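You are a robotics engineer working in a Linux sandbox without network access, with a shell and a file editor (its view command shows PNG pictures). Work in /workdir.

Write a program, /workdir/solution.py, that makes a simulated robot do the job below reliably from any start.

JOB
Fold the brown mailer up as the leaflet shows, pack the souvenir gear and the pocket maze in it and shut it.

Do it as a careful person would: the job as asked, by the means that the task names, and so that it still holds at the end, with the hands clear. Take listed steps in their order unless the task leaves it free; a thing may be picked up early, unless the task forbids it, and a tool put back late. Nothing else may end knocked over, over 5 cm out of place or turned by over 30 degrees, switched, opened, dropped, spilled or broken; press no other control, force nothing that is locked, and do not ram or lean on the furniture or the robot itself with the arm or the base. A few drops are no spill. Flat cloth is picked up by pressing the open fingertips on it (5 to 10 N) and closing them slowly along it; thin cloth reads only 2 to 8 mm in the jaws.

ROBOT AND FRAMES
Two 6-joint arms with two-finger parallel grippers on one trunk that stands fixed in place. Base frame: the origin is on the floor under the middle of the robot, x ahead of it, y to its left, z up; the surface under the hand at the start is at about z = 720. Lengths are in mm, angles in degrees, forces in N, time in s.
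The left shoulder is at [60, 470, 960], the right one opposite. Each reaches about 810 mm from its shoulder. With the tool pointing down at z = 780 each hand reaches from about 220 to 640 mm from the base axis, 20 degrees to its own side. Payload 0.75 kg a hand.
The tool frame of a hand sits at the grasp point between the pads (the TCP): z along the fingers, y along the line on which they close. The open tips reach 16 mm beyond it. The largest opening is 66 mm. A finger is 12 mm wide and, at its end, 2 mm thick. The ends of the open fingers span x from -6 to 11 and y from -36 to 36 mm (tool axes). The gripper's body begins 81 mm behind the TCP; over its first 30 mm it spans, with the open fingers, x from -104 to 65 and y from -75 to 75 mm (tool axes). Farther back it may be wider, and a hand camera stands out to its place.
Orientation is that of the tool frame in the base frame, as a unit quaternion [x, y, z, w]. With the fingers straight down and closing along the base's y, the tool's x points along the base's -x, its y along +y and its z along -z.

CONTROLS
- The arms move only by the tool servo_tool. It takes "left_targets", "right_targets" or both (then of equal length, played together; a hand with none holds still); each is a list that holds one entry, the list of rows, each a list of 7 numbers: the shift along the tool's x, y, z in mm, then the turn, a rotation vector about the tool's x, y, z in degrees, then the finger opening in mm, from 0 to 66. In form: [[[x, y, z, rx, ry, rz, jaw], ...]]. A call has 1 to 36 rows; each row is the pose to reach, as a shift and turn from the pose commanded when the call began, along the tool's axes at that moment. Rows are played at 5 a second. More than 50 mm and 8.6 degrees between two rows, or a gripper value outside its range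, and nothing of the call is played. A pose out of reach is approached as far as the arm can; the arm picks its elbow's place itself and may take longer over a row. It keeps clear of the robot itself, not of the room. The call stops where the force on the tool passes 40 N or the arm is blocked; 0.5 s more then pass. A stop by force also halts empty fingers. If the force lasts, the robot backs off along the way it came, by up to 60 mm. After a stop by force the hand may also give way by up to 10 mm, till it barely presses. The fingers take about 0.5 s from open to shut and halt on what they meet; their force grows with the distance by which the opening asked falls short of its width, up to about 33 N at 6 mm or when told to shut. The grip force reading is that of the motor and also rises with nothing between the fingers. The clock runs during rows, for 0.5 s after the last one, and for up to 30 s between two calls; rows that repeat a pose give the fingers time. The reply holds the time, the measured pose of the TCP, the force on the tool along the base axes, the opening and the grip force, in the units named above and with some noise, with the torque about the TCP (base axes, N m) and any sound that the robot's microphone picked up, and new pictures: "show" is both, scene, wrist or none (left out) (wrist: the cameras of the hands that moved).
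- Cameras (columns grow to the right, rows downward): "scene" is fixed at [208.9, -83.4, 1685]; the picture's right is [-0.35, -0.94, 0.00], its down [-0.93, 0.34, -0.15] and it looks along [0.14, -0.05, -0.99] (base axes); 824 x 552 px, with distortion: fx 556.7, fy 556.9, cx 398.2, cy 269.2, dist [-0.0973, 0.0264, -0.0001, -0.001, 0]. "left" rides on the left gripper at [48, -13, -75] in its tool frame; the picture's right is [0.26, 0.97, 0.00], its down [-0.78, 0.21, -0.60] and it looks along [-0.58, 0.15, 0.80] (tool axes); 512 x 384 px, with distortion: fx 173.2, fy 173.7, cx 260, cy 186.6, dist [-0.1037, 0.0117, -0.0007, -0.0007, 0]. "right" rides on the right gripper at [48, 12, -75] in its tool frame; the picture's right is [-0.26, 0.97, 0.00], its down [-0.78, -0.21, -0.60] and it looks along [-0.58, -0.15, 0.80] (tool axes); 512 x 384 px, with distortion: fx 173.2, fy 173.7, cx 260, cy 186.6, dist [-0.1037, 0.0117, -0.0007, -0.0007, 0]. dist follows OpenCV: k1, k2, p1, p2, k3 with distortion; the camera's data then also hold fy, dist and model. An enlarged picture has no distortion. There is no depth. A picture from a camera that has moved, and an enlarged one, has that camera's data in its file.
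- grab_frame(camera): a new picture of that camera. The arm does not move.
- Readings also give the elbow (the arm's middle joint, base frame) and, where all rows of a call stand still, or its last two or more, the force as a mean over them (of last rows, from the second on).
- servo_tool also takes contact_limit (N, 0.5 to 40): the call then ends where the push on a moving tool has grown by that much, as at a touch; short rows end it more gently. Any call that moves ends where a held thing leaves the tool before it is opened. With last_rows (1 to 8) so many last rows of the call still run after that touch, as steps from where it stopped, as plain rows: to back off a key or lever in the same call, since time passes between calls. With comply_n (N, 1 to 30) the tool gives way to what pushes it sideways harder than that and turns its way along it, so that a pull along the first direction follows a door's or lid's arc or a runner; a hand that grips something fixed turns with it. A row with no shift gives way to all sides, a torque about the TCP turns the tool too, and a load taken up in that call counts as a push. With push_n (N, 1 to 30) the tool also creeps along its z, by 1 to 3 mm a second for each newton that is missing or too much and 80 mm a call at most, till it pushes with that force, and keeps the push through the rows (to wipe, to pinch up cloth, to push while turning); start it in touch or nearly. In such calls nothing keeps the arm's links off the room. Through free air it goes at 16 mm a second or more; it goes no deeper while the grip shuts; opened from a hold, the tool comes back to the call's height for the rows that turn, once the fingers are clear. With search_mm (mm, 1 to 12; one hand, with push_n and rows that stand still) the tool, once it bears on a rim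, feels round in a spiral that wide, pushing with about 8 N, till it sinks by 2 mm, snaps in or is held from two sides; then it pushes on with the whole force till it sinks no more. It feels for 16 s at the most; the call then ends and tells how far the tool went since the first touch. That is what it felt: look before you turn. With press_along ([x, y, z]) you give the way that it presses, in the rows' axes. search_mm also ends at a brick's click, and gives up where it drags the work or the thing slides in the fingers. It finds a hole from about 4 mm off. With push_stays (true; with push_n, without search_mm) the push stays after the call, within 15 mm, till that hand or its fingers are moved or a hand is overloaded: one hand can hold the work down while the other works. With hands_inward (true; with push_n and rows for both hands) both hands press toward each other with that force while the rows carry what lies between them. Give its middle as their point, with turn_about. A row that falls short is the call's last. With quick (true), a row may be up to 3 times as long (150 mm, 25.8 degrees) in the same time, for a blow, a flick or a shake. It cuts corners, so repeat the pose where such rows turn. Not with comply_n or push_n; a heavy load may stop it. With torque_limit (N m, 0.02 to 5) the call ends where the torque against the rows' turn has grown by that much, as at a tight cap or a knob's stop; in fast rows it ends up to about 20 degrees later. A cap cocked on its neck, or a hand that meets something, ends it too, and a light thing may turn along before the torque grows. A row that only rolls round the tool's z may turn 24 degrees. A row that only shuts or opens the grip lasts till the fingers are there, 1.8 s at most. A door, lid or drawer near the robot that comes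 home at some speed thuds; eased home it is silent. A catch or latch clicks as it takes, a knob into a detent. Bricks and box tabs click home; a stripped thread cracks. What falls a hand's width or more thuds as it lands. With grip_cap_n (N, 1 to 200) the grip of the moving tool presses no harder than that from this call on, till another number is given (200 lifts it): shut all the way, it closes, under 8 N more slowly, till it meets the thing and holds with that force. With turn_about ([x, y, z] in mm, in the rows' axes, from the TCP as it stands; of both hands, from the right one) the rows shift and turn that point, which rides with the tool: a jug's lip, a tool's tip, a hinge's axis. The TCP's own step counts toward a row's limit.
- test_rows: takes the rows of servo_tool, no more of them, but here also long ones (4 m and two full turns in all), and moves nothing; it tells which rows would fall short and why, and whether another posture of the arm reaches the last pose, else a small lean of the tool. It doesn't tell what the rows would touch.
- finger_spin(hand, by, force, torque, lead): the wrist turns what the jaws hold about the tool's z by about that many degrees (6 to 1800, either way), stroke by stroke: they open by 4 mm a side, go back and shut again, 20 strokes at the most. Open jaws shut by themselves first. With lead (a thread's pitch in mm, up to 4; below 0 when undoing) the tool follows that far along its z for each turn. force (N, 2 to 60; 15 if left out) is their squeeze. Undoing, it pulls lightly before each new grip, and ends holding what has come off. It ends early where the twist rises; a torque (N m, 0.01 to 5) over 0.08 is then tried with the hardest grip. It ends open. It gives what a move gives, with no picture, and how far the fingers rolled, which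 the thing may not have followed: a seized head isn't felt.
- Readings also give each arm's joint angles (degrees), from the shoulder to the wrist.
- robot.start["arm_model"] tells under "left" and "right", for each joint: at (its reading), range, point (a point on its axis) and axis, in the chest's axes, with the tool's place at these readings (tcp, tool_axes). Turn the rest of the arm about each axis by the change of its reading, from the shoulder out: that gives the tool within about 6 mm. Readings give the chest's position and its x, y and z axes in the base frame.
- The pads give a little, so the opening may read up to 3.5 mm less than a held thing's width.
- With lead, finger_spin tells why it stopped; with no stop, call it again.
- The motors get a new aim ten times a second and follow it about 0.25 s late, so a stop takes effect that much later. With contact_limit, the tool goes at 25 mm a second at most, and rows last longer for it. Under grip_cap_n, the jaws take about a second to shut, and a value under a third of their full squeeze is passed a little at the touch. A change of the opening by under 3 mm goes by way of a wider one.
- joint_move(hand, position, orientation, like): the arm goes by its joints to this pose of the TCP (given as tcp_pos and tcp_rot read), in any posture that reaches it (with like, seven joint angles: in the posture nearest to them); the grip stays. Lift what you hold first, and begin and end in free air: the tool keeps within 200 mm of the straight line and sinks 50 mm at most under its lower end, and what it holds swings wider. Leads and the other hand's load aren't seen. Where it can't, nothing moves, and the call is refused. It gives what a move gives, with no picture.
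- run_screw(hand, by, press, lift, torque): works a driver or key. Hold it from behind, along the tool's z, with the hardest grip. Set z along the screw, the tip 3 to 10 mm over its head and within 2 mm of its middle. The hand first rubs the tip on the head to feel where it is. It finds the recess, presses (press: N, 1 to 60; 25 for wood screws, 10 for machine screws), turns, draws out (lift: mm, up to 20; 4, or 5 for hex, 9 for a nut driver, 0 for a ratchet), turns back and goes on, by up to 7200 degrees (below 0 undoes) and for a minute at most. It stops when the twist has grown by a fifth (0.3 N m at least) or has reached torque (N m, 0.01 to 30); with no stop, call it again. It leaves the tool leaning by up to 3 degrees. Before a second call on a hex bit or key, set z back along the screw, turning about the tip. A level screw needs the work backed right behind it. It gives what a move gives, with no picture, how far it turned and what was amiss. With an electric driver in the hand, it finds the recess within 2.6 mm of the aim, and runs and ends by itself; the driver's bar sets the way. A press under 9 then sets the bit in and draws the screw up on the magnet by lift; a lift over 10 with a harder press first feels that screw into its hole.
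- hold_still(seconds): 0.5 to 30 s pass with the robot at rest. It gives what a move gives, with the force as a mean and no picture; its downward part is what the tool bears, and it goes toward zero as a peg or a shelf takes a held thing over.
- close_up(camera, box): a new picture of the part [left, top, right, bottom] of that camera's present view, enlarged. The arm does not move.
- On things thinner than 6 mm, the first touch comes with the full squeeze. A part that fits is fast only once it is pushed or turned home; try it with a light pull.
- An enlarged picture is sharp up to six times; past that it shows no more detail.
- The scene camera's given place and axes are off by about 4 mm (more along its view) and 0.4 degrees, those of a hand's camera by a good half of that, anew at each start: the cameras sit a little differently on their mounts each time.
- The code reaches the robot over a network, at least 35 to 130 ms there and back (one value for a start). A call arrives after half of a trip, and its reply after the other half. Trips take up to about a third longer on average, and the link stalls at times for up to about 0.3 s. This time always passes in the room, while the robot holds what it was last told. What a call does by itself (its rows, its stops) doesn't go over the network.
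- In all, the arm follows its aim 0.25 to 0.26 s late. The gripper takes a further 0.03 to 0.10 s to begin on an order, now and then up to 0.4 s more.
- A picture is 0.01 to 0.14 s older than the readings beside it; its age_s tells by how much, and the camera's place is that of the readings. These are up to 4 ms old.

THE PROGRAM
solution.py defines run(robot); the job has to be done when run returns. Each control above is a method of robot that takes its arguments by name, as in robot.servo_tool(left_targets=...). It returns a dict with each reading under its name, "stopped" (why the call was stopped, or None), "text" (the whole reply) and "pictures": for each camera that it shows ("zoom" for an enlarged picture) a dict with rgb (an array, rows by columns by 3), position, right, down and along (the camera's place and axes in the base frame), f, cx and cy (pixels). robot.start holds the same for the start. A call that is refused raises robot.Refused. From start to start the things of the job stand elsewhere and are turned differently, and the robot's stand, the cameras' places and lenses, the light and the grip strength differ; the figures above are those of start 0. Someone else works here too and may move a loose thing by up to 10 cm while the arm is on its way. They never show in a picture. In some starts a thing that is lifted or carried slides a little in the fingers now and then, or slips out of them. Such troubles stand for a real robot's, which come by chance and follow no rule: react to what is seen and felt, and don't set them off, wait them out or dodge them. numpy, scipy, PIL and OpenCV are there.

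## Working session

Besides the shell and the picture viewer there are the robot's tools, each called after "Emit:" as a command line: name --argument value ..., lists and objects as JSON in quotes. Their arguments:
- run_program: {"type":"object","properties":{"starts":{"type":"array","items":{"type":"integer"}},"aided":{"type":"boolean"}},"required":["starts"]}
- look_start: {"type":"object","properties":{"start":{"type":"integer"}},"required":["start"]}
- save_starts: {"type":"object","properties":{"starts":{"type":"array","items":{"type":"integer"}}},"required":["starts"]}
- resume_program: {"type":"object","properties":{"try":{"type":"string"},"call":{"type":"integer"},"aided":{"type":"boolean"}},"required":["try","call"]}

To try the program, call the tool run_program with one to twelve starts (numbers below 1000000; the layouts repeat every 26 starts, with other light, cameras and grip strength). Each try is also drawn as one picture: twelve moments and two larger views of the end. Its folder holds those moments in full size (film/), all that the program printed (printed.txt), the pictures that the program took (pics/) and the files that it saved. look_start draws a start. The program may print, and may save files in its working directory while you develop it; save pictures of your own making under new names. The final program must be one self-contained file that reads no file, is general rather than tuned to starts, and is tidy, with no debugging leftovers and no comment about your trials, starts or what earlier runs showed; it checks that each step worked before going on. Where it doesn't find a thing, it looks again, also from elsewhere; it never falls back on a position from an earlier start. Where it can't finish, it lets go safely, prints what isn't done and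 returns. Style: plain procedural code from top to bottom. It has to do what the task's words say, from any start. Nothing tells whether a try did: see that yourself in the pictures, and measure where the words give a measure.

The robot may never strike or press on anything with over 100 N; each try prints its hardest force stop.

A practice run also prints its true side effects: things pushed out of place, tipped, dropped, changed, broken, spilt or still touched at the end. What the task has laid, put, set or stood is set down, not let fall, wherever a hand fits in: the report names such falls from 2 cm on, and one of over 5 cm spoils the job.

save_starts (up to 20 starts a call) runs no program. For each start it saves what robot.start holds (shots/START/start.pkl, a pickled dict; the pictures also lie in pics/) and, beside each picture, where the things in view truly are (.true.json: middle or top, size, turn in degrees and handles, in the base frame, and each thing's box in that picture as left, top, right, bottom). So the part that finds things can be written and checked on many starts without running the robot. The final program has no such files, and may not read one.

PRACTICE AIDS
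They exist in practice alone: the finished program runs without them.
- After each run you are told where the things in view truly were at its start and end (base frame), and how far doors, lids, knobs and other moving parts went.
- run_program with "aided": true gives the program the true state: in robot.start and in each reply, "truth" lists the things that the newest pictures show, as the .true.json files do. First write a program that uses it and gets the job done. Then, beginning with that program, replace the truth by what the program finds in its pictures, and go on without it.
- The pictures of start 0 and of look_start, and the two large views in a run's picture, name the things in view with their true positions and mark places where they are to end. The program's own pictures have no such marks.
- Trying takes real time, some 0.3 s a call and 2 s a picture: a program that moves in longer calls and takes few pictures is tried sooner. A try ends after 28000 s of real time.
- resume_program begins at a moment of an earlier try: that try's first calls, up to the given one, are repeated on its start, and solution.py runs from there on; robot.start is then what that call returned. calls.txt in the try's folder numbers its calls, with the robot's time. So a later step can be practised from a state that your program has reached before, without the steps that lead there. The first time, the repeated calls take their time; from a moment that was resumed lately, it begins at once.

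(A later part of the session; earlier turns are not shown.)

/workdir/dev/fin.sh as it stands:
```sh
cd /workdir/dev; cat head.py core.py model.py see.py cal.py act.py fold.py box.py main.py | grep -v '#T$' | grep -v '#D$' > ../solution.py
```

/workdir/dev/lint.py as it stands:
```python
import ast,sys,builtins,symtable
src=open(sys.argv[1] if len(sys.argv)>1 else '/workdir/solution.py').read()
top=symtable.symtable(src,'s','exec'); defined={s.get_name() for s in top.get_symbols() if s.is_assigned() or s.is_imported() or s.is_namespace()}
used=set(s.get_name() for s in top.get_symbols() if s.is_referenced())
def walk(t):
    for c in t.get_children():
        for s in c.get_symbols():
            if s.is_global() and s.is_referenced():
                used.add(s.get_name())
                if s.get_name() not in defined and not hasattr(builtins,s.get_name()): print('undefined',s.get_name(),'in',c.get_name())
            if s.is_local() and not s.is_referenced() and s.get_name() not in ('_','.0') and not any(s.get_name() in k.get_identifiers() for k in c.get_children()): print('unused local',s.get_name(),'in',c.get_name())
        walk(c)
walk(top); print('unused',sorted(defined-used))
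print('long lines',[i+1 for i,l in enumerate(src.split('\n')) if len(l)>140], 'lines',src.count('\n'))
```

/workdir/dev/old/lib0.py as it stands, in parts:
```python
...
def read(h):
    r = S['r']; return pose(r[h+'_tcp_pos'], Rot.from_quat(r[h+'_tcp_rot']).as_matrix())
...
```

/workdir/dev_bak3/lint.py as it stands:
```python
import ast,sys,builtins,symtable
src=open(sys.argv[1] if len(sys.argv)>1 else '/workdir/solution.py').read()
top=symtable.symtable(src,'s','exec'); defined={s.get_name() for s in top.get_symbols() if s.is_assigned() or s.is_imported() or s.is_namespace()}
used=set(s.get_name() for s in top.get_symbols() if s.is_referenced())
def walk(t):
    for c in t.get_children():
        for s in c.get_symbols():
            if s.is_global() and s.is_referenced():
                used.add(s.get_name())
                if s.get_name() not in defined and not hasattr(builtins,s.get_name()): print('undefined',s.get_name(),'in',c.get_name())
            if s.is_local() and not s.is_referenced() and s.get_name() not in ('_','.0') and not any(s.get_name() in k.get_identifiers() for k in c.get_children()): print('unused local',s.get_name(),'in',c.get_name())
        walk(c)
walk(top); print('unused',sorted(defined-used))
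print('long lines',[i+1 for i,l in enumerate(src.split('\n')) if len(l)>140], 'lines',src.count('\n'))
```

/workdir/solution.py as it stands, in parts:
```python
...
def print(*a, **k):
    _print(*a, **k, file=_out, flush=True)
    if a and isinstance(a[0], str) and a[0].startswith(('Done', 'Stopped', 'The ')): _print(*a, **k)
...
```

Emit:
run_program --starts '[125,130,131,135,109,35]' --aided true

```text
start 125: the program ran to its end; ended at 758 s after 375 calls; force stops 0; side effects: none; picture: runs/083_start125/film.png
truly, at the start (base frame, mm): brown mailer middle [323.0, 22.0, 721.0], turned -90.0 degrees; souvenir gear middle [393.0, -141.0, 730.0], turned 8.0 degrees; brown mailer inside top [327.0, 22.0, 723.0], turned -90.0 degrees; pocket maze middle [571.0, -43.0, 731.0], turned 176.0 degrees; brown mailer left outer wall middle [322.0, 140.0, 722.0], turned to -0.0 degrees (shut 90.0, open 0.0); brown mailer right wall top middle [324.0, -129.0, 721.0], turned to 0.0 degrees (shut 90.0, open 0.0); brown mailer right inner wall middle [324.0, -161.0, 721.0], turned to -0.0 degrees (shut 90.0, open 0.0); brown mailer right outer wall middle [324.0, -96.0, 721.0], turned to -0.0 degrees (shut 90.0, open 0.0); brown mailer left back ear middle [402.0, 131.0, 722.0], turned to 0.0 degrees (shut 90.0, open 0.0); brown mailer left wall top middle [321.0, 173.0, 722.0], turned to -0.0 degrees (shut 90.0, open 0.0); brown mailer back wall middle [405.0, 23.0, 722.0], turned to 0.0 degrees (shut 90.0, open 0.0); brown mailer right back ear middle [404.0, -85.0, 722.0], turned to 0.0 degrees (shut 90.0, open 0.0); brown mailer left front ear middle [241.0, 129.0, 721.0], turned to -0.0 degrees (shut 90.0, open 0.0); brown mailer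 left inner wall middle [321.0, 205.0, 722.0], turned to -0.0 degrees (shut 90.0, open 0.0); brown mailer right front ear middle [243.0, -87.0, 721.0], turned to 0.0 degrees (shut 90.0, open 0.0); brown mailer front wall middle [241.0, 21.0, 721.0], turned to -0.0 degrees (shut 90.0, open 0.0)
truly, at the end (base frame, mm): brown mailer middle [387.0, 29.0, 721.0], turned -93.0 degrees; souvenir gear middle [492.0, -131.0, 728.0], turned -55.0 degrees; brown mailer inside top [391.0, 29.0, 723.0], turned -93.0 degrees; brown mailer left inner wall middle [394.0, 179.0, 792.0], turned to 15.7 degrees (shut 90.0, open 0.0); brown mailer left wall top middle [393.0, 162.0, 765.0], turned to 1.3 degrees (shut 90.0, open 0.0); brown mailer right inner wall middle [380.0, -117.0, 795.0], turned to 15.7 degrees (shut 90.0, open 0.0); brown mailer left lid wing middle [468.0, 123.0, 829.0], turned to 14.8 degrees (shut 90.0, open 0.0); brown mailer left front ear middle [357.0, 119.0, 752.0], turned to 80.2 degrees (shut 90.0, open 0.0); brown mailer left outer wall middle [392.0, 139.0, 742.0], turned to 43.8 degrees (shut 90.0, open 0.0); brown mailer right wall top middle [381.0, -102.0, 767.0], turned to 1.4 degrees (shut 90.0, open 0.0); brown mailer left back ear middle [430.0, 117.0, 755.0], turned to 79.2 degrees (shut 90.0, open 0.0); brown mailer right lid wing middle [465.0, -73.0, 828.0], turned to 0.0 degrees (shut 90.0, open 0.0); brown mailer right outer wall middle [382.0, -79.0, 743.0], turned to 46.4 degrees (shut 90.0, open 0.0); brown mailer right front ear middle [349.0, -57.0, 752.0], turned to 81.6 degrees (shut 90.0, open 0.0); brown mailer right back ear middle [421.0, -61.0, 755.0], turned to 80.6 degrees (shut 90.0, open 0.0); brown mailer front wall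 middle [331.0, 32.0, 750.0], turned to 82.2 degrees (shut 90.0, open 0.0)
truly, parts that move: brown mailer left outer wall turns from 90 (shut) to 0 (open) degrees: -0 at the start, -0.2 to 87.3 on the way, 43.8 at the end; brown mailer right wall top turns from 90 (shut) to 0 (open) degrees: 0 at the start, 0 to 7.7 on the way, 1.4 at the end; brown mailer right inner wall turns from 90 (shut) to 0 (open) degrees: -0 at the start, -0.2 to 36.3 on the way, 15.7 at the end; brown mailer right outer wall turns from 90 (shut) to 0 (open) degrees: -0 at the start, -0.2 to 88.7 on the way, 46.4 at the end; brown mailer left back ear turns from 90 (shut) to 0 (open) degrees: 0 at the start, -16 to 136.5 on the way, 79.2 at the end; brown mailer left wall top turns from 90 (shut) to 0 (open) degrees: -0 at the start, -0.6 to 8.4 on the way, 1.3 at the end; brown mailer back wall turns from 90 (shut) to 0 (open) degrees: 0 at the start, -0.1 to 142.7 on the way, 73.9 at the end; brown mailer right back ear turns from 90 (shut) to 0 (open) degrees: 0 at the start, -18.4 to 138.6 on the way, 80.6 at the end
Stopped: test end. Not done: fold the mailer; pack the gear and the maze; shut the mailer

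start 130: the program ran to its end; ended at 764 s after 395 calls; force stops 0; side effects: none; picture: runs/083_start130/film.png
truly, at the start (base frame, mm): brown mailer middle [318.0, -67.0, 721.0], turned -59.0 degrees; souvenir gear middle [303.0, -281.0, 728.0], turned 103.0 degrees; brown mailer inside top [321.0, -65.0, 723.0], turned -59.0 degrees; pocket maze middle [506.0, -253.0, 728.0], turned -45.0 degrees; brown mailer back wall middle [388.0, -25.0, 721.0], turned to -0.0 degrees (shut 90.0, open 0.0); brown mailer left back ear middle [331.0, 67.0, 721.0], turned to 0.0 degrees (shut 90.0, open 0.0); brown mailer left lid wing middle [406.0, 101.0, 721.0], turned to 0.0 degrees (shut 90.0, open 0.0); brown mailer left outer wall middle [257.0, 34.0, 721.0], turned to -0.0 degrees (shut 90.0, open 0.0); brown mailer lid middle [457.0, 17.0, 721.0], turned to -0.0 degrees (shut 90.0, open 0.0); brown mailer left wall top middle [240.0, 62.0, 721.0], turned to 0.0 degrees (shut 90.0, open 0.0); brown mailer left inner wall middle [223.0, 89.0, 721.0], turned to 0.0 degrees (shut 90.0, open 0.0); brown mailer right back ear middle [443.0, -118.0, 721.0], turned to 0.0 degrees (shut 90.0, open 0.0); brown mailer front wall middle [248.0, -110.0, 721.0], turned to 0.0 degrees (shut 90.0, open 0.0); brown mailer left front ear middle [193.0, -17.0, 721.0], turned to -0.0 degrees (shut 90.0, open 0.0); brown mailer tuck flap middle [522.0, 56.0, 721.0], turned to -0.0 degrees (shut 90.0, open 0.0); brown mailer right lid wing middle [508.0, -68.0, 721.0], turned to 0.0 degrees (shut 90.0, open 0.0)
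truly, at the end (base frame, mm): brown mailer middle [377.0, 42.0, 721.0], turned -93.0 degrees; souvenir gear middle [524.0, -74.0, 728.0], turned 56.0 degrees; brown mailer inside top [381.0, 42.0, 723.0], turned -93.0 degrees; pocket maze middle [491.0, -133.0, 728.0], turned -33.0 degrees; brown mailer left inner wall middle [384.0, 189.0, 794.0], turned to 14.9 degrees (shut 90.0, open 0.0); brown mailer left wall top middle [384.0, 174.0, 766.0], turned to 1.3 degrees (shut 90.0, open 0.0); purple plug middle [350.0, 418.0, 728.0], turned -90.0 degrees; brown mailer left lid wing middle [457.0, 136.0, 830.0], turned to 15.1 degrees (shut 90.0, open 0.0); brown mailer left outer wall middle [383.0, 151.0, 743.0], turned to 45.9 degrees (shut 90.0, open 0.0); brown mailer left front ear middle [348.0, 132.0, 752.0], turned to 81.5 degrees (shut 90.0, open 0.0); brown mailer right inner wall middle [370.0, -104.0, 796.0], turned to 15.0 degrees (shut 90.0, open 0.0); brown mailer left back ear middle [419.0, 129.0, 754.0], turned to 79.5 degrees (shut 90.0, open 0.0); purple lead middle [243.0, 455.0, 723.0]; brown mailer right wall top middle [371.0, -89.0, 767.0], turned to 1.4 degrees (shut 90.0, open 0.0); purple plug middle [350.0, 492.0, 728.0], turned -90.0 degrees; brown mailer right lid wing middle [453.0, -60.0, 828.0], turned to 0.1 degrees (shut 90.0, open 0.0)
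truly, parts that move: brown mailer back wall turns from 90 (shut) to 0 (open) degrees: -0 at the start, -0.2 to 143.1 on the way, 75.3 at the end; brown mailer left back ear turns from 90 (shut) to 0 (open) degrees: 0 at the start, -16.5 to 137.2 on the way, 79.5 at the end; brown mailer left lid wing turns from 90 (shut) to 0 (open) degrees: 0 at the start, 0 to 36.9 on the way, 15.1 at the end; brown mailer left outer wall turns from 90 (shut) to 0 (open) degrees: -0 at the start, -0.2 to 89.9 on the way, 45.9 at the end; brown mailer lid turns from 90 (shut) to 0 (open) degrees: -0 at the start, -0.2 to 6.1 on the way, 0.6 at the end; brown mailer left wall top turns from 90 (shut) to 0 (open) degrees: 0 at the start, 0 to 7.3 on the way, 1.3 at the end; brown mailer left inner wall turns from 90 (shut) to 0 (open) degrees: 0 at the start, -0.1 to 35.2 on the way, 14.9 at the end; brown mailer right back ear turns from 90 (shut) to 0 (open) degrees: 0 at the start, -19.2 to 135.4 on the way, 78.5 at the end
Stopped: test end. Not done: fold the mailer; pack the gear and the maze; shut the mailer

start 131: the program ran to its end; ended at 814 s after 434 calls; force stops 0; side effects: none; picture: runs/083_start131/film.png
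truly, at the start (base frame, mm): brown mailer middle [388.0, 223.0, 721.0], turned -64.0 degrees; souvenir gear middle [458.0, -71.0, 728.0], turned -57.0 degrees; brown mailer inside top [391.0, 224.0, 723.0], turned -64.0 degrees; pocket maze middle [569.0, 41.0, 728.0], turned 149.0 degrees; brown mailer left back ear middle [414.0, 355.0, 721.0], turned to 0.0 degrees (shut 90.0, open 0.0); brown mailer back wall middle [462.0, 258.0, 721.0], turned to -0.0 degrees (shut 90.0, open 0.0); brown mailer left lid wing middle [492.0, 382.0, 721.0], turned to 0.0 degrees (shut 90.0, open 0.0); brown mailer lid middle [534.0, 293.0, 721.0], turned to -0.0 degrees (shut 90.0, open 0.0); brown mailer left outer wall middle [337.0, 329.0, 721.0], turned to -0.0 degrees (shut 90.0, open 0.0); brown mailer left wall top middle [322.0, 359.0, 721.0], turned to 0.0 degrees (shut 90.0, open 0.0); brown mailer tuck flap middle [603.0, 326.0, 721.0], turned to -0.0 degrees (shut 90.0, open 0.0); brown mailer left inner wall middle [308.0, 388.0, 721.0], turned to 0.0 degrees (shut 90.0, open 0.0); brown mailer right back ear middle [507.0, 160.0, 721.0], turned to 0.0 degrees (shut 90.0, open 0.0); brown mailer right lid wing middle [577.0, 204.0, 721.0], turned to 0.0 degrees (shut 90.0, open 0.0); brown mailer right front ear middle [362.0, 91.0, 721.0], turned to -0.0 degrees (shut 90.0, open 0.0); brown mailer right inner wall middle [467.0, 58.0, 721.0], turned to 0.0 degrees (shut 90.0, open 0.0)
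truly, at the end (base frame, mm): brown mailer middle [380.0, 40.0, 721.0], turned -90.0 degrees; souvenir gear middle [522.0, -73.0, 728.0], turned -76.0 degrees; brown mailer inside top [384.0, 40.0, 723.0], turned -90.0 degrees; pocket maze middle [491.0, -133.0, 728.0], turned 122.0 degrees; brown mailer left inner wall middle [381.0, 189.0, 794.0], turned to 15.5 degrees (shut 90.0, open 0.0); brown mailer left wall top middle [381.0, 173.0, 766.0], turned to 1.3 degrees (shut 90.0, open 0.0); brown mailer left lid wing middle [453.0, 138.0, 830.0], turned to 15.0 degrees (shut 90.0, open 0.0); brown mailer right inner wall middle [380.0, -106.0, 795.0], turned to 15.4 degrees (shut 90.0, open 0.0); brown mailer left outer wall middle [381.0, 150.0, 743.0], turned to 45.1 degrees (shut 90.0, open 0.0); brown mailer left front ear middle [347.0, 128.0, 752.0], turned to 82.9 degrees (shut 90.0, open 0.0); brown mailer left back ear middle [418.0, 129.0, 754.0], turned to 79.8 degrees (shut 90.0, open 0.0); brown mailer right wall top middle [380.0, -91.0, 767.0], turned to 1.4 degrees (shut 90.0, open 0.0); brown mailer right lid wing middle [458.0, -59.0, 829.0], turned to 0.1 degrees (shut 90.0, open 0.0); brown mailer right outer wall middle [380.0, -68.0, 743.0], turned to 46.5 degrees (shut 90.0, open 0.0); brown mailer tuck flap middle [475.0, 40.0, 903.0], turned to 0.3 degrees (shut 90.0, open 0.0); brown mailer right front ear middle [346.0, -47.0, 752.0], turned to 82.6 degrees (shut 90.0, open 0.0)
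truly, parts that move: brown mailer left back ear turns from 90 (shut) to 0 (open) degrees: 0 at the start, -17.2 to 137.5 on the way, 79.8 at the end; brown mailer back wall turns from 90 (shut) to 0 (open) degrees: -0 at the start, -0 to 143.3 on the way, 76.6 at the end; brown mailer left lid wing turns from 90 (shut) to 0 (open) degrees: 0 at the start, 0 to 36.5 on the way, 15 at the end; brown mailer lid turns from 90 (shut) to 0 (open) degrees: -0 at the start, -0.4 to 6.1 on the way, 0.6 at the end; brown mailer left outer wall turns from 90 (shut) to 0 (open) degrees: -0 at the start, -0.2 to 88.5 on the way, 45.1 at the end; brown mailer left wall top turns from 90 (shut) to 0 (open) degrees: 0 at the start, -2.7 to 7.7 on the way, 1.3 at the end; brown mailer tuck flap turns from 90 (shut) to 0 (open) degrees: -0 at the start, -0 to 0.4 on the way, 0.3 at the end; brown mailer left inner wall turns from 90 (shut) to 0 (open) degrees: 0 at the start, 0 to 37 on the way, 15.5 at the end
Stopped: test end. Not done: fold the mailer; pack the gear and the maze; shut the mailer

start 135: the program ran to its end; ended at 719 s after 348 calls; force stops 0; side effects: none; picture: runs/083_start135/film.png
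truly, at the start (base frame, mm): brown mailer middle [289.0, 23.0, 721.0], turned -113.0 degrees; souvenir gear middle [323.0, -282.0, 728.0], turned 63.0 degrees; brown mailer inside top [293.0, 21.0, 723.0], turned -113.0 degrees; pocket maze middle [437.0, -141.0, 731.0], turned 165.0 degrees; brown mailer back wall middle [365.0, -9.0, 721.0], turned to -0.0 degrees (shut 90.0, open 0.0); brown mailer left back ear middle [405.0, 91.0, 721.0], turned to 0.0 degrees (shut 90.0, open 0.0); brown mailer left outer wall middle [334.0, 132.0, 721.0], turned to -0.0 degrees (shut 90.0, open 0.0); brown mailer lid middle [439.0, -40.0, 721.0], turned to -0.0 degrees (shut 90.0, open 0.0); brown mailer left wall top middle [347.0, 162.0, 721.0], turned to -0.0 degrees (shut 90.0, open 0.0); brown mailer left lid wing middle [477.0, 51.0, 721.0], turned to 0.0 degrees (shut 90.0, open 0.0); brown mailer front wall middle [214.0, 54.0, 721.0], turned to -0.0 degrees (shut 90.0, open 0.0); brown mailer left front ear middle [256.0, 153.0, 721.0], turned to -0.0 degrees (shut 90.0, open 0.0); brown mailer left inner wall middle [359.0, 192.0, 721.0], turned to -0.0 degrees (shut 90.0, open 0.0); brown mailer right back ear middle [322.0, -108.0, 721.0], turned to 0.0 degrees (shut 90.0, open 0.0); brown mailer right outer wall middle [244.0, -86.0, 721.0], turned to 0.0 degrees (shut 90.0, open 0.0); brown mailer right lid wing middle [402.0, -131.0, 721.0], turned to -0.0 degrees (shut 90.0, open 0.0)
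truly, at the end (base frame, mm): brown mailer middle [376.0, 33.0, 721.0], turned -94.0 degrees; brown mailer inside top [380.0, 32.0, 723.0], turned -94.0 degrees; pocket maze middle [444.0, -216.0, 728.0], turned -149.0 degrees; brown mailer left inner wall middle [386.0, 181.0, 794.0], turned to 15.2 degrees (shut 90.0, open 0.0); brown mailer left wall top middle [385.0, 165.0, 766.0], turned to 1.3 degrees (shut 90.0, open 0.0); brown mailer right inner wall middle [367.0, -112.0, 797.0], turned to 14.8 degrees (shut 90.0, open 0.0); brown mailer left lid wing middle [458.0, 126.0, 830.0], turned to 14.8 degrees (shut 90.0, open 0.0); brown mailer left outer wall middle [383.0, 142.0, 743.0], turned to 45.2 degrees (shut 90.0, open 0.0); brown mailer left front ear middle [349.0, 122.0, 752.0], turned to 82.6 degrees (shut 90.0, open 0.0); brown mailer right wall top middle [368.0, -97.0, 768.0], turned to 1.4 degrees (shut 90.0, open 0.0); brown mailer left back ear middle [420.0, 119.0, 755.0], turned to 80.0 degrees (shut 90.0, open 0.0); brown mailer right lid wing middle [451.0, -71.0, 828.0], turned to 0.0 degrees (shut 90.0, open 0.0); brown mailer right outer wall middle [370.0, -75.0, 744.0], turned to 48.1 degrees (shut 90.0, open 0.0); brown mailer right front ear middle [338.0, -52.0, 752.0], turned to 84.3 degrees (shut 90.0, open 0.0); brown mailer right back ear middle [409.0, -59.0, 754.0], turned to 78.8 degrees (shut 90.0, open 0.0); brown mailer front wall middle [321.0, 36.0, 751.0], turned to 83.7 degrees (shut 90.0, open 0.0)
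truly, parts that move: brown mailer back wall turns from 90 (shut) to 0 (open) degrees: -0 at the start, -0.1 to 143.2 on the way, 75 at the end; brown mailer left back ear turns from 90 (shut) to 0 (open) degrees: 0 at the start, -16.6 to 137.9 on the way, 80 at the end; brown mailer left outer wall turns from 90 (shut) to 0 (open) degrees: -0 at the start, -0.2 to 88.2 on the way, 45.2 at the end; brown mailer lid turns from 90 (shut) to 0 (open) degrees: -0 at the start, -0 to 6.5 on the way, 0.6 at the end; brown mailer left wall top turns from 90 (shut) to 0 (open) degrees: -0 at the start, -0 to 8.1 on the way, 1.3 at the end; brown mailer left lid wing turns from 90 (shut) to 0 (open) degrees: 0 at the start, 0 to 36.3 on the way, 14.8 at the end; brown mailer front wall turns from 90 (shut) to 0 (open) degrees: -0 at the start, -0 to 142.3 on the way, 83.7 at the end; brown mailer left front ear turns from 90 (shut) to 0 (open) degrees: -0 at the start, -16.4 to 141.6 on the way, 82.6 at the end
Stopped: test end. Not done: fold the mailer; pack the gear and the maze; shut the mailer

start 109: the program ran to its end; ended at 703 s after 355 calls; force stops 0; side effects: none; picture: runs/083_start109/film.png
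truly, at the start (base frame, mm): brown mailer middle [289.0, 23.0, 721.0], turned -113.0 degrees; souvenir gear middle [323.0, -282.0, 728.0], turned 63.0 degrees; brown mailer inside top [293.0, 21.0, 723.0], turned -113.0 degrees; pocket maze middle [437.0, -141.0, 731.0], turned 165.0 degrees; brown mailer left back ear middle [405.0, 91.0, 721.0], turned to 0.0 degrees (shut 90.0, open 0.0); brown mailer left lid wing middle [477.0, 51.0, 721.0], turned to 0.0 degrees (shut 90.0, open 0.0); brown mailer back wall middle [365.0, -9.0, 721.0], turned to -0.0 degrees (shut 90.0, open 0.0); brown mailer lid middle [439.0, -40.0, 721.0], turned to -0.0 degrees (shut 90.0, open 0.0); brown mailer left outer wall middle [334.0, 132.0, 721.0], turned to -0.0 degrees (shut 90.0, open 0.0); brown mailer left wall top middle [347.0, 162.0, 721.0], turned to -0.0 degrees (shut 90.0, open 0.0); brown mailer tuck flap middle [510.0, -69.0, 721.0], turned to 0.0 degrees (shut 90.0, open 0.0); brown mailer left inner wall middle [359.0, 192.0, 721.0], turned to -0.0 degrees (shut 90.0, open 0.0); brown mailer right lid wing middle [402.0, -131.0, 721.0], turned to -0.0 degrees (shut 90.0, open 0.0); brown mailer right back ear middle [322.0, -108.0, 721.0], turned to 0.0 degrees (shut 90.0, open 0.0); brown mailer left front ear middle [256.0, 153.0, 721.0], turned to -0.0 degrees (shut 90.0, open 0.0); brown mailer front wall middle [214.0, 54.0, 721.0], turned to -0.0 degrees (shut 90.0, open 0.0)
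truly, at the end (base frame, mm): brown mailer middle [382.0, 34.0, 721.0], turned -89.0 degrees; brown mailer inside top [386.0, 34.0, 723.0], turned -89.0 degrees; pocket maze middle [486.0, -140.0, 728.0], turned -153.0 degrees; brown mailer left inner wall middle [380.0, 182.0, 795.0], turned to 15.3 degrees (shut 90.0, open 0.0); brown mailer left wall top middle [380.0, 166.0, 766.0], turned to 1.3 degrees (shut 90.0, open 0.0); brown mailer left lid wing middle [455.0, 133.0, 830.0], turned to 14.8 degrees (shut 90.0, open 0.0); brown mailer right inner wall middle [383.0, -111.0, 796.0], turned to 16.3 degrees (shut 90.0, open 0.0); brown mailer left outer wall middle [380.0, 143.0, 743.0], turned to 45.9 degrees (shut 90.0, open 0.0); brown mailer left front ear middle [347.0, 121.0, 752.0], turned to 85.5 degrees (shut 90.0, open 0.0); brown mailer left back ear middle [418.0, 124.0, 755.0], turned to 80.2 degrees (shut 90.0, open 0.0); brown mailer right wall top middle [383.0, -97.0, 767.0], turned to 1.4 degrees (shut 90.0, open 0.0); brown mailer right lid wing middle [463.0, -63.0, 828.0], turned to 0.1 degrees (shut 90.0, open 0.0); brown mailer right outer wall middle [383.0, -74.0, 743.0], turned to 46.7 degrees (shut 90.0, open 0.0); brown mailer right front ear middle [350.0, -53.0, 752.0], turned to 84.9 degrees (shut 90.0, open 0.0); brown mailer tuck flap middle [481.0, 36.0, 902.0], turned to 0.7 degrees (shut 90.0, open 0.0); brown mailer lid middle [462.0, 35.0, 828.0], turned to 0.6 degrees (shut 90.0, open 0.0)
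truly, parts that move: brown mailer left back ear turns from 90 (shut) to 0 (open) degrees: 0 at the start, -18.8 to 138.4 on the way, 80.2 at the end; brown mailer left lid wing turns from 90 (shut) to 0 (open) degrees: 0 at the start, 0 to 36.4 on the way, 14.8 at the end; brown mailer back wall turns from 90 (shut) to 0 (open) degrees: -0 at the start, -0.2 to 143.9 on the way, 75 at the end; brown mailer lid turns from 90 (shut) to 0 (open) degrees: -0 at the start, -0.2 to 6 on the way, 0.6 at the end; brown mailer left outer wall turns from 90 (shut) to 0 (open) degrees: -0 at the start, -0.4 to 88.3 on the way, 45.9 at the end; brown mailer left wall top turns from 90 (shut) to 0 (open) degrees: -0 at the start, -1.1 to 7.7 on the way, 1.3 at the end; brown mailer tuck flap turns from 90 (shut) to 0 (open) degrees: 0 at the start, 0 to 1.1 on the way, 0.7 at the end; brown mailer left inner wall turns from 90 (shut) to 0 (open) degrees: -0 at the start, -0 to 36.9 on the way, 15.3 at the end
Stopped: test end. Not done: fold the mailer; pack the gear and the maze; shut the mailer

start 35: the program ran to its end; ended at 756 s after 380 calls; force stops 0; side effects: none; picture: runs/083_start35/film.png
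truly, at the start (base frame, mm): brown mailer middle [362.0, 40.0, 721.0], turned -124.0 degrees; souvenir gear middle [364.0, -175.0, 728.0], turned -82.0 degrees; brown mailer inside top [365.0, 38.0, 723.0], turned -124.0 degrees; pocket maze middle [524.0, -169.0, 730.0], turned 47.0 degrees; brown mailer front wall middle [295.0, 86.0, 721.0], turned to 0.0 degrees (shut 90.0, open 0.0); brown mailer left front ear middle [356.0, 174.0, 721.0], turned to -0.0 degrees (shut 90.0, open 0.0); brown mailer left outer wall middle [429.0, 137.0, 722.0], turned to -0.0 degrees (shut 90.0, open 0.0); brown mailer left wall top middle [447.0, 164.0, 722.0], turned to -0.0 degrees (shut 90.0, open 0.0); brown mailer right front ear middle [235.0, -4.0, 721.0], turned to 0.0 degrees (shut 90.0, open 0.0); brown mailer back wall middle [430.0, -7.0, 722.0], turned to 0.0 degrees (shut 90.0, open 0.0); brown mailer left inner wall middle [465.0, 191.0, 722.0], turned to -0.0 degrees (shut 90.0, open 0.0); brown mailer left back ear middle [489.0, 84.0, 722.0], turned to -0.0 degrees (shut 90.0, open 0.0); brown mailer right outer wall middle [296.0, -58.0, 722.0], turned to 0.0 degrees (shut 90.0, open 0.0); brown mailer right wall top middle [277.0, -85.0, 722.0], turned to -0.0 degrees (shut 90.0, open 0.0); brown mailer right back ear middle [368.0, -95.0, 721.0], turned to 0.0 degrees (shut 90.0, open 0.0); brown mailer lid middle [496.0, -52.0, 721.0], turned to -0.0 degrees (shut 90.0, open 0.0)
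truly, at the end (base frame, mm): brown mailer middle [374.0, 33.0, 721.0], turned -93.0 degrees; brown mailer inside top [378.0, 33.0, 723.0], turned -93.0 degrees; pocket maze middle [484.0, -130.0, 728.0], turned 53.0 degrees; brown mailer left inner wall middle [382.0, 180.0, 795.0], turned to 15.6 degrees (shut 90.0, open 0.0); brown mailer left wall top middle [381.0, 165.0, 767.0], turned to 1.3 degrees (shut 90.0, open 0.0); brown mailer right inner wall middle [366.0, -113.0, 795.0], turned to 15.4 degrees (shut 90.0, open 0.0); brown mailer left lid wing middle [450.0, 127.0, 830.0], turned to 14.9 degrees (shut 90.0, open 0.0); brown mailer left outer wall middle [379.0, 142.0, 743.0], turned to 46.0 degrees (shut 90.0, open 0.0); brown mailer left front ear middle [346.0, 122.0, 752.0], turned to 83.8 degrees (shut 90.0, open 0.0); brown mailer left back ear middle [415.0, 120.0, 754.0], turned to 79.5 degrees (shut 90.0, open 0.0); brown mailer right lid wing middle [445.0, -69.0, 829.0], turned to 0.1 degrees (shut 90.0, open 0.0); brown mailer right outer wall middle [368.0, -75.0, 743.0], turned to 46.6 degrees (shut 90.0, open 0.0); purple plug middle [400.0, 518.0, 728.0], turned -90.0 degrees; brown mailer right front ear middle [336.0, -53.0, 752.0], turned to 81.2 degrees (shut 90.0, open 0.0); brown mailer right back ear middle [406.0, -58.0, 754.0], turned to 79.4 degrees (shut 90.0, open 0.0); brown mailer tuck flap middle [467.0, 28.0, 904.0], turned to 0.3 degrees (shut 90.0, open 0.0)
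truly, parts that move: brown mailer front wall turns from 90 (shut) to 0 (open) degrees: 0 at the start, 0 to 143.1 on the way, 84.1 at the end; brown mailer left front ear turns from 90 (shut) to 0 (open) degrees: -0 at the start, -18.4 to 143.6 on the way, 83.8 at the end; brown mailer left outer wall turns from 90 (shut) to 0 (open) degrees: -0 at the start, -0.3 to 88.6 on the way, 46 at the end; brown mailer left wall top turns from 90 (shut) to 0 (open) degrees: -0 at the start, -0.6 to 7.2 on the way, 1.3 at the end; brown mailer right front ear turns from 90 (shut) to 0 (open) degrees: 0 at the start, -18.4 to 139.4 on the way, 81.2 at the end; brown mailer back wall turns from 90 (shut) to 0 (open) degrees: 0 at the start, -0.2 to 143 on the way, 76.8 at the end; brown mailer left inner wall turns from 90 (shut) to 0 (open) degrees: -0 at the start, -0.2 to 36.6 on the way, 15.6 at the end; brown mailer left back ear turns from 90 (shut) to 0 (open) degrees: -0 at the start, -16 to 137.1 on the way, 79.5 at the end
Stopped: test end. Not done: fold the mailer; pack the gear and the maze; shut the mailer
```

```bash
cd /workdir && sh dev/fin.sh && python dev/lint.py | grep -v "unused local"; wc solution.py dev_bak8/final_v2.py; diff solution.py dev_bak8/final_v2.py
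```

```text
unused ['distance_map', 'edge_samples', 'run']
long lines [] lines 1842
  1842  10331  74842 solution.py
  1838  10290  74573 dev_bak8/final_v2.py
  3680  20621 149415 total
996,998c996
<     play({h: [rolled(a, span - 2) for a in np.r_[np.arange(level + 1.3, 1, 0.6), np.arange(1.5, 19, 1.5)]]})
<     S["load"][h] = (0.8 * S["load"][h][0], tip)
<     play({h: [rolled(a, span - 2) for a in np.arange(19.5, roll + 0.1, 1.5)]})
---
>     play({h: [rolled(a, span - 2) for a in np.r_[np.arange(level + 1.3, 1, 0.6), np.arange(1.5, roll + 0.1, 1.5)]]})
1216,1217c1214
<     mid_gap = max(3.5, 1 + 21 * sin(fold("left wing")))
<     move("left", [fork(0, 136, 118, 57, -mid_gap), fork(0, 100, 118, 57, -mid_gap), fork(6, 92, 115, 60, -2), fork(12, 82, 112, 62, 1),
---
>     move("left", [fork(0, 136, 118, 57, -3.5), fork(0, 100, 118, 57, -3.5), fork(6, 92, 115, 60, -2), fork(12, 82, 112, 62, 1),
1379d1375
<     mid_gap = max(0, 26 * sin(fold(f"{h} inner")) - 3)
1381c1377
<     move(h, lifted(fork(0, 140), mid_gap + 8), step=15)
---
>     move(h, lifted(fork(0, 140), 8), step=15)
1383c1379
<     move(h, [lifted(fork(0, r), mid_gap) for r in (136, 106)], step=6)
---
>     move(h, [fork(0, 136), fork(0, 106)], step=6)
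```

```bash
cd /workdir && cp solution.py dev_bak8/final_v3.py && grep -n "test end" solution.py; grep -n "#" solution.py | head -20; python -c "import ast;ast.parse(open('solution.py').read());print('ok')"
```

```text
25:# ---------------------------------------------------------------- poses
96:# ---------------------------------------------------------------- arm model
170:# ---------------------------------------------------------------- moving
362:# ---------------------------------------------------------------- the mailer
363:# Its frame: origin under the middle of the floor, u to the right, v toward the lid, w up.
376:# name: parent, the way it points when flat, where its crease lies along that way, outline
467:# ---------------------------------------------------------------- seeing the mailer
522:        # Overexposed: the card's colour is lost where it is clipped, but it is still lighter than the table.
676:# ---------------------------------------------------------------- calibrating the arms on the flat blank
796:# ---------------------------------------------------------------- basic acts
1006:# ---------------------------------------------------------------- the gear and the maze
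1091:    # A hand that does not get down may have a fingertip on the thing's rim, so it tries a little to either side.
1160:# ---------------------------------------------------------------- folding
1340:# ---------------------------------------------------------------- the side walls
1459:    # Till one side is shut the back wall leans back, and its ear can prop the wall's top up.
1506:# ---------------------------------------------------------------- packing
1566:# ---------------------------------------------------------------- the lid
1785:# ---------------------------------------------------------------- the job
ok
```

Emit:
run_program --starts '[136,137,138,139,140,141,142,143,144,145,146,147]'

```text
start 136: the program ran to its end; ended at 1253 s after 585 calls; force stops 0; side effects: none; picture: runs/084_start136/film.png
truly, at the start (base frame, mm): brown mailer middle [307.0, -39.0, 721.0], turned -83.0 degrees; souvenir gear middle [231.0, -217.0, 728.0], turned 16.0 degrees; brown mailer inside top [311.0, -39.0, 723.0], turned -83.0 degrees; pocket maze middle [491.0, -206.0, 728.0], turned 146.0 degrees; brown mailer left outer wall middle [292.0, 78.0, 721.0], turned to -0.0 degrees (shut 90.0, open 0.0); brown mailer left wall top middle [287.0, 110.0, 721.0], turned to 0.0 degrees (shut 90.0, open 0.0); brown mailer left front ear middle [213.0, 57.0, 721.0], turned to -0.0 degrees (shut 90.0, open 0.0); brown mailer right inner wall middle [330.0, -221.0, 721.0], turned to 0.0 degrees (shut 90.0, open 0.0); brown mailer left back ear middle [373.0, 78.0, 721.0], turned to 0.0 degrees (shut 90.0, open 0.0); brown mailer left inner wall middle [283.0, 142.0, 721.0], turned to 0.0 degrees (shut 90.0, open 0.0); brown mailer front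 wall middle [226.0, -50.0, 721.0], turned to 0.0 degrees (shut 90.0, open 0.0); brown mailer back wall middle [388.0, -29.0, 721.0], turned to -0.0 degrees (shut 90.0, open 0.0); brown mailer right wall top middle [326.0, -189.0, 721.0], turned to 0.0 degrees (shut 90.0, open 0.0); brown mailer right outer wall middle [322.0, -156.0, 721.0], turned to -0.0 degrees (shut 90.0, open 0.0); brown mailer left lid wing middle [456.0, 80.0, 721.0], turned to 0.0 degrees (shut 90.0, open 0.0); brown mailer right front ear middle [241.0, -157.0, 721.0], turned to -0.0 degrees (shut 90.0, open 0.0)
truly, at the end (base frame, mm): brown mailer left wall top middle [336.0, 126.0, 781.0], turned to 83.2 degrees (shut 90.0, open 0.0); brown mailer left outer wall middle [336.0, 130.0, 751.0], turned to 89.6 degrees (shut 90.0, open 0.0); brown mailer left inner wall middle [336.0, 123.0, 752.0], turned to 96.1 degrees (shut 90.0, open 0.0); brown mailer left lid wing middle [337.0, 117.0, 757.0], turned to 94.5 degrees (shut 90.0, open 0.0); purple plug middle [350.0, 468.0, 728.0], turned -90.0 degrees; purple lead middle [243.0, 505.0, 723.0]; brown mailer right wall top middle [345.0, -44.0, 781.0], turned to 82.7 degrees (shut 90.0, open 0.0); brown mailer lid middle [341.0, 41.0, 778.0], turned to 91.3 degrees (shut 90.0, open 0.0); brown mailer right outer wall middle [346.0, -47.0, 751.0], turned to 89.6 degrees (shut 90.0, open 0.0); brown mailer right inner wall middle [345.0, -40.0, 752.0], turned to 96.6 degrees (shut 90.0, open 0.0); brown mailer right lid wing middle [346.0, -35.0, 757.0], turned to 92.2 degrees (shut 90.0, open 0.0); brown mailer front wall middle [288.0, 38.0, 751.0], turned to 89.0 degrees (shut 90.0, open 0.0); brown mailer tuck flap middle [291.0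, 38.0, 750.0], turned to 88.3 degrees (shut 90.0, open 0.0); brown mailer back wall middle [392.0, 44.0, 751.0], turned to 91.3 degrees (shut 90.0, open 0.0)
truly, parts that move: brown mailer left outer wall turns from 90 (shut) to 0 (open) degrees: -0 at the start, -0.2 to 90.5 on the way, 89.6 at the end; brown mailer left wall top turns from 90 (shut) to 0 (open) degrees: 0 at the start, 0 to 94.5 on the way, 83.2 at the end; brown mailer left front ear turns from 90 (shut) to 0 (open) degrees: -0 at the start, -16.1 to 140.7 on the way, 89.4 at the end; brown mailer right inner wall turns from 90 (shut) to 0 (open) degrees: 0 at the start, -0.2 to 107.8 on the way, 96.6 at the end; brown mailer left back ear turns from 90 (shut) to 0 (open) degrees: 0 at the start, -16.7 to 139.2 on the way, 89.5 at the end; brown mailer left inner wall turns from 90 (shut) to 0 (open) degrees: 0 at the start, 0 to 108.3 on the way, 96.1 at the end; brown mailer front wall turns from 90 (shut) to 0 (open) degrees: 0 at the start, 0 to 142.3 on the way, 89 at the end; brown mailer back wall turns from 90 (shut) to 0 (open) degrees: -0 at the start, -0.1 to 143.1 on the way, 91.3 at the end
Done.

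start 137: the program ran to its end; ended at 1188 s after 579 calls; force stops 0; side effects: none; picture: runs/084_start137/film.png
truly, at the start (base frame, mm): brown mailer middle [388.0, 144.0, 721.0], turned -90.0 degrees; souvenir gear middle [359.0, -144.0, 728.0], turned -164.0 degrees; brown mailer inside top [392.0, 144.0, 723.0], turned -90.0 degrees; pocket maze middle [507.0, -49.0, 728.0], turned 144.0 degrees; brown mailer front wall middle [306.0, 145.0, 721.0], turned to 0.0 degrees (shut 90.0, open 0.0); brown mailer left front ear middle [308.0, 253.0, 721.0], turned to -0.0 degrees (shut 90.0, open 0.0); brown mailer right inner wall middle [387.0, -39.0, 721.0], turned to 0.0 degrees (shut 90.0, open 0.0); brown mailer right front ear middle [307.0, 37.0, 721.0], turned to -0.0 degrees (shut 90.0, open 0.0); brown mailer left outer wall middle [389.0, 262.0, 721.0], turned to -0.0 degrees (shut 90.0, open 0.0); brown mailer right wall top middle [387.0, -7.0, 721.0], turned to 0.0 degrees (shut 90.0, open 0.0); brown mailer right outer wall middle [387.0, 26.0, 721.0], turned to -0.0 degrees (shut 90.0, open 0.0); brown mailer back wall middle [470.0, 144.0, 721.0], turned to -0.0 degrees (shut 90.0, open 0.0); brown mailer left wall top middle [389.0, 295.0, 721.0], turned to 0.0 degrees (shut 90.0, open 0.0); brown mailer left back ear middle [469.0, 252.0, 721.0], turned to 0.0 degrees (shut 90.0, open 0.0); brown mailer right back ear middle [468.0, 36.0, 721.0], turned to 0.0 degrees (shut 90.0, open 0.0); brown mailer left inner wall middle [389.0, 327.0, 721.0], turned to 0.0 degrees (shut 90.0, open 0.0)
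truly, at the end (base frame, mm): brown mailer left wall top middle [340.0, 126.0, 781.0], turned to 83.6 degrees (shut 90.0, open 0.0); brown mailer left outer wall middle [340.0, 129.0, 751.0], turned to 89.6 degrees (shut 90.0, open 0.0); brown mailer left inner wall middle [340.0, 122.0, 752.0], turned to 95.7 degrees (shut 90.0, open 0.0); brown mailer left lid wing middle [341.0, 116.0, 757.0], turned to 93.6 degrees (shut 90.0, open 0.0); brown mailer right wall top middle [345.0, -44.0, 781.0], turned to 83.8 degrees (shut 90.0, open 0.0); brown mailer lid middle [343.0, 41.0, 778.0], turned to 91.3 degrees (shut 90.0, open 0.0); brown mailer right outer wall middle [345.0, -48.0, 751.0], turned to 89.6 degrees (shut 90.0, open 0.0); brown mailer right inner wall middle [345.0, -41.0, 752.0], turned to 95.5 degrees (shut 90.0, open 0.0); brown mailer front wall middle [290.0, 39.0, 751.0], turned to 89.0 degrees (shut 90.0, open 0.0); brown mailer tuck flap middle [293.0, 39.0, 750.0], turned to 88.3 degrees (shut 90.0, open 0.0); brown mailer back wall middle [395.0, 42.0, 751.0], turned to 91.3 degrees (shut 90.0, open 0.0); purple plug middle [450.0, 568.0, 728.0], turned -90.0 degrees; purple lead middle [343.0, 605.0, 723.0]; purple plug middle [450.0, 642.0, 728.0], turned -90.0 degrees
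truly, parts that move: brown mailer front wall turns from 90 (shut) to 0 (open) degrees: 0 at the start, 0 to 141.8 on the way, 89 at the end; brown mailer left front ear turns from 90 (shut) to 0 (open) degrees: -0 at the start, -14.4 to 141.6 on the way, 89.4 at the end; brown mailer right inner wall turns from 90 (shut) to 0 (open) degrees: 0 at the start, -0.1 to 109.2 on the way, 95.5 at the end; brown mailer right front ear turns from 90 (shut) to 0 (open) degrees: -0 at the start, -14.4 to 140.6 on the way, 89.5 at the end; brown mailer left outer wall turns from 90 (shut) to 0 (open) degrees: -0 at the start, -0.2 to 90.5 on the way, 89.6 at the end; brown mailer right wall top turns from 90 (shut) to 0 (open) degrees: 0 at the start, 0 to 91.7 on the way, 83.8 at the end; brown mailer right outer wall turns from 90 (shut) to 0 (open) degrees: -0 at the start, -0.2 to 90.5 on the way, 89.6 at the end; brown mailer back wall turns from 90 (shut) to 0 (open) degrees: -0 at the start, -0.1 to 143.6 on the way, 91.3 at the end
Done.

start 138: the program ran to its end; ended at 1312 s after 636 calls; force stops 0; side effects: none; picture: runs/084_start138/film.png
truly, at the start (base frame, mm): brown mailer middle [320.0, 51.0, 721.0], turned -80.0 degrees; souvenir gear middle [447.0, -124.0, 728.0], turned 79.0 degrees; brown mailer inside top [324.0, 52.0, 723.0], turned -80.0 degrees; pocket maze middle [601.0, -73.0, 728.0], turned 18.0 degrees; brown mailer left back ear middle [382.0, 171.0, 721.0], turned to 0.0 degrees (shut 90.0, open 0.0); brown mailer left outer wall middle [301.0, 167.0, 721.0], turned to -0.0 degrees (shut 90.0, open 0.0); brown mailer left wall top middle [295.0, 200.0, 721.0], turned to 0.0 degrees (shut 90.0, open 0.0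); brown mailer left inner wall middle [290.0, 232.0, 721.0], turned to 0.0 degrees (shut 90.0, open 0.0); brown mailer left lid wing middle [464.0, 175.0, 721.0], turned to 0.0 degrees (shut 90.0, open 0.0); brown mailer back wall middle [401.0, 65.0, 721.0], turned to -0.0 degrees (shut 90.0, open 0.0); brown mailer left front ear middle [223.0, 144.0, 721.0], turned to -0.0 degrees (shut 90.0, open 0.0); brown mailer right inner wall middle [351.0, -130.0, 721.0], turned to 0.0 degrees (shut 90.0, open 0.0); brown mailer right wall top middle [345.0, -98.0, 721.0], turned to 0.0 degrees (shut 90.0, open 0.0); brown mailer lid middle [480.0, 78.0, 721.0], turned to -0.0 degrees (shut 90.0, open 0.0); brown mailer right outer wall middle [340.0, -65.0, 721.0], turned to -0.0 degrees (shut 90.0, open 0.0); brown mailer right front ear middle [259.0, -69.0, 721.0], turned to -0.0 degrees (shut 90.0, open 0.0)
truly, at the end (base frame, mm): brown mailer left wall top middle [327.0, 129.0, 781.0], turned to 83.2 degrees (shut 90.0, open 0.0); brown mailer left outer wall middle [327.0, 132.0, 751.0], turned to 89.6 degrees (shut 90.0, open 0.0); brown mailer left inner wall middle [328.0, 125.0, 752.0], turned to 96.1 degrees (shut 90.0, open 0.0); brown mailer left lid wing middle [329.0, 119.0, 757.0], turned to 94.9 degrees (shut 90.0, open 0.0); brown mailer right wall top middle [338.0, -42.0, 781.0], turned to 82.8 degrees (shut 90.0, open 0.0); brown mailer lid middle [333.0, 43.0, 778.0], turned to 91.3 degrees (shut 90.0, open 0.0); brown mailer right outer wall middle [338.0, -45.0, 751.0], turned to 89.6 degrees (shut 90.0, open 0.0); brown mailer right inner wall middle [338.0, -38.0, 752.0], turned to 96.4 degrees (shut 90.0, open 0.0); brown mailer tuck flap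 middle [283.0, 40.0, 750.0], turned to 88.3 degrees (shut 90.0, open 0.0); brown mailer front wall middle [280.0, 40.0, 751.0], turned to 89.0 degrees (shut 90.0, open 0.0); brown mailer back wall middle [384.0, 47.0, 751.0], turned to 91.3 degrees (shut 90.0, open 0.0)
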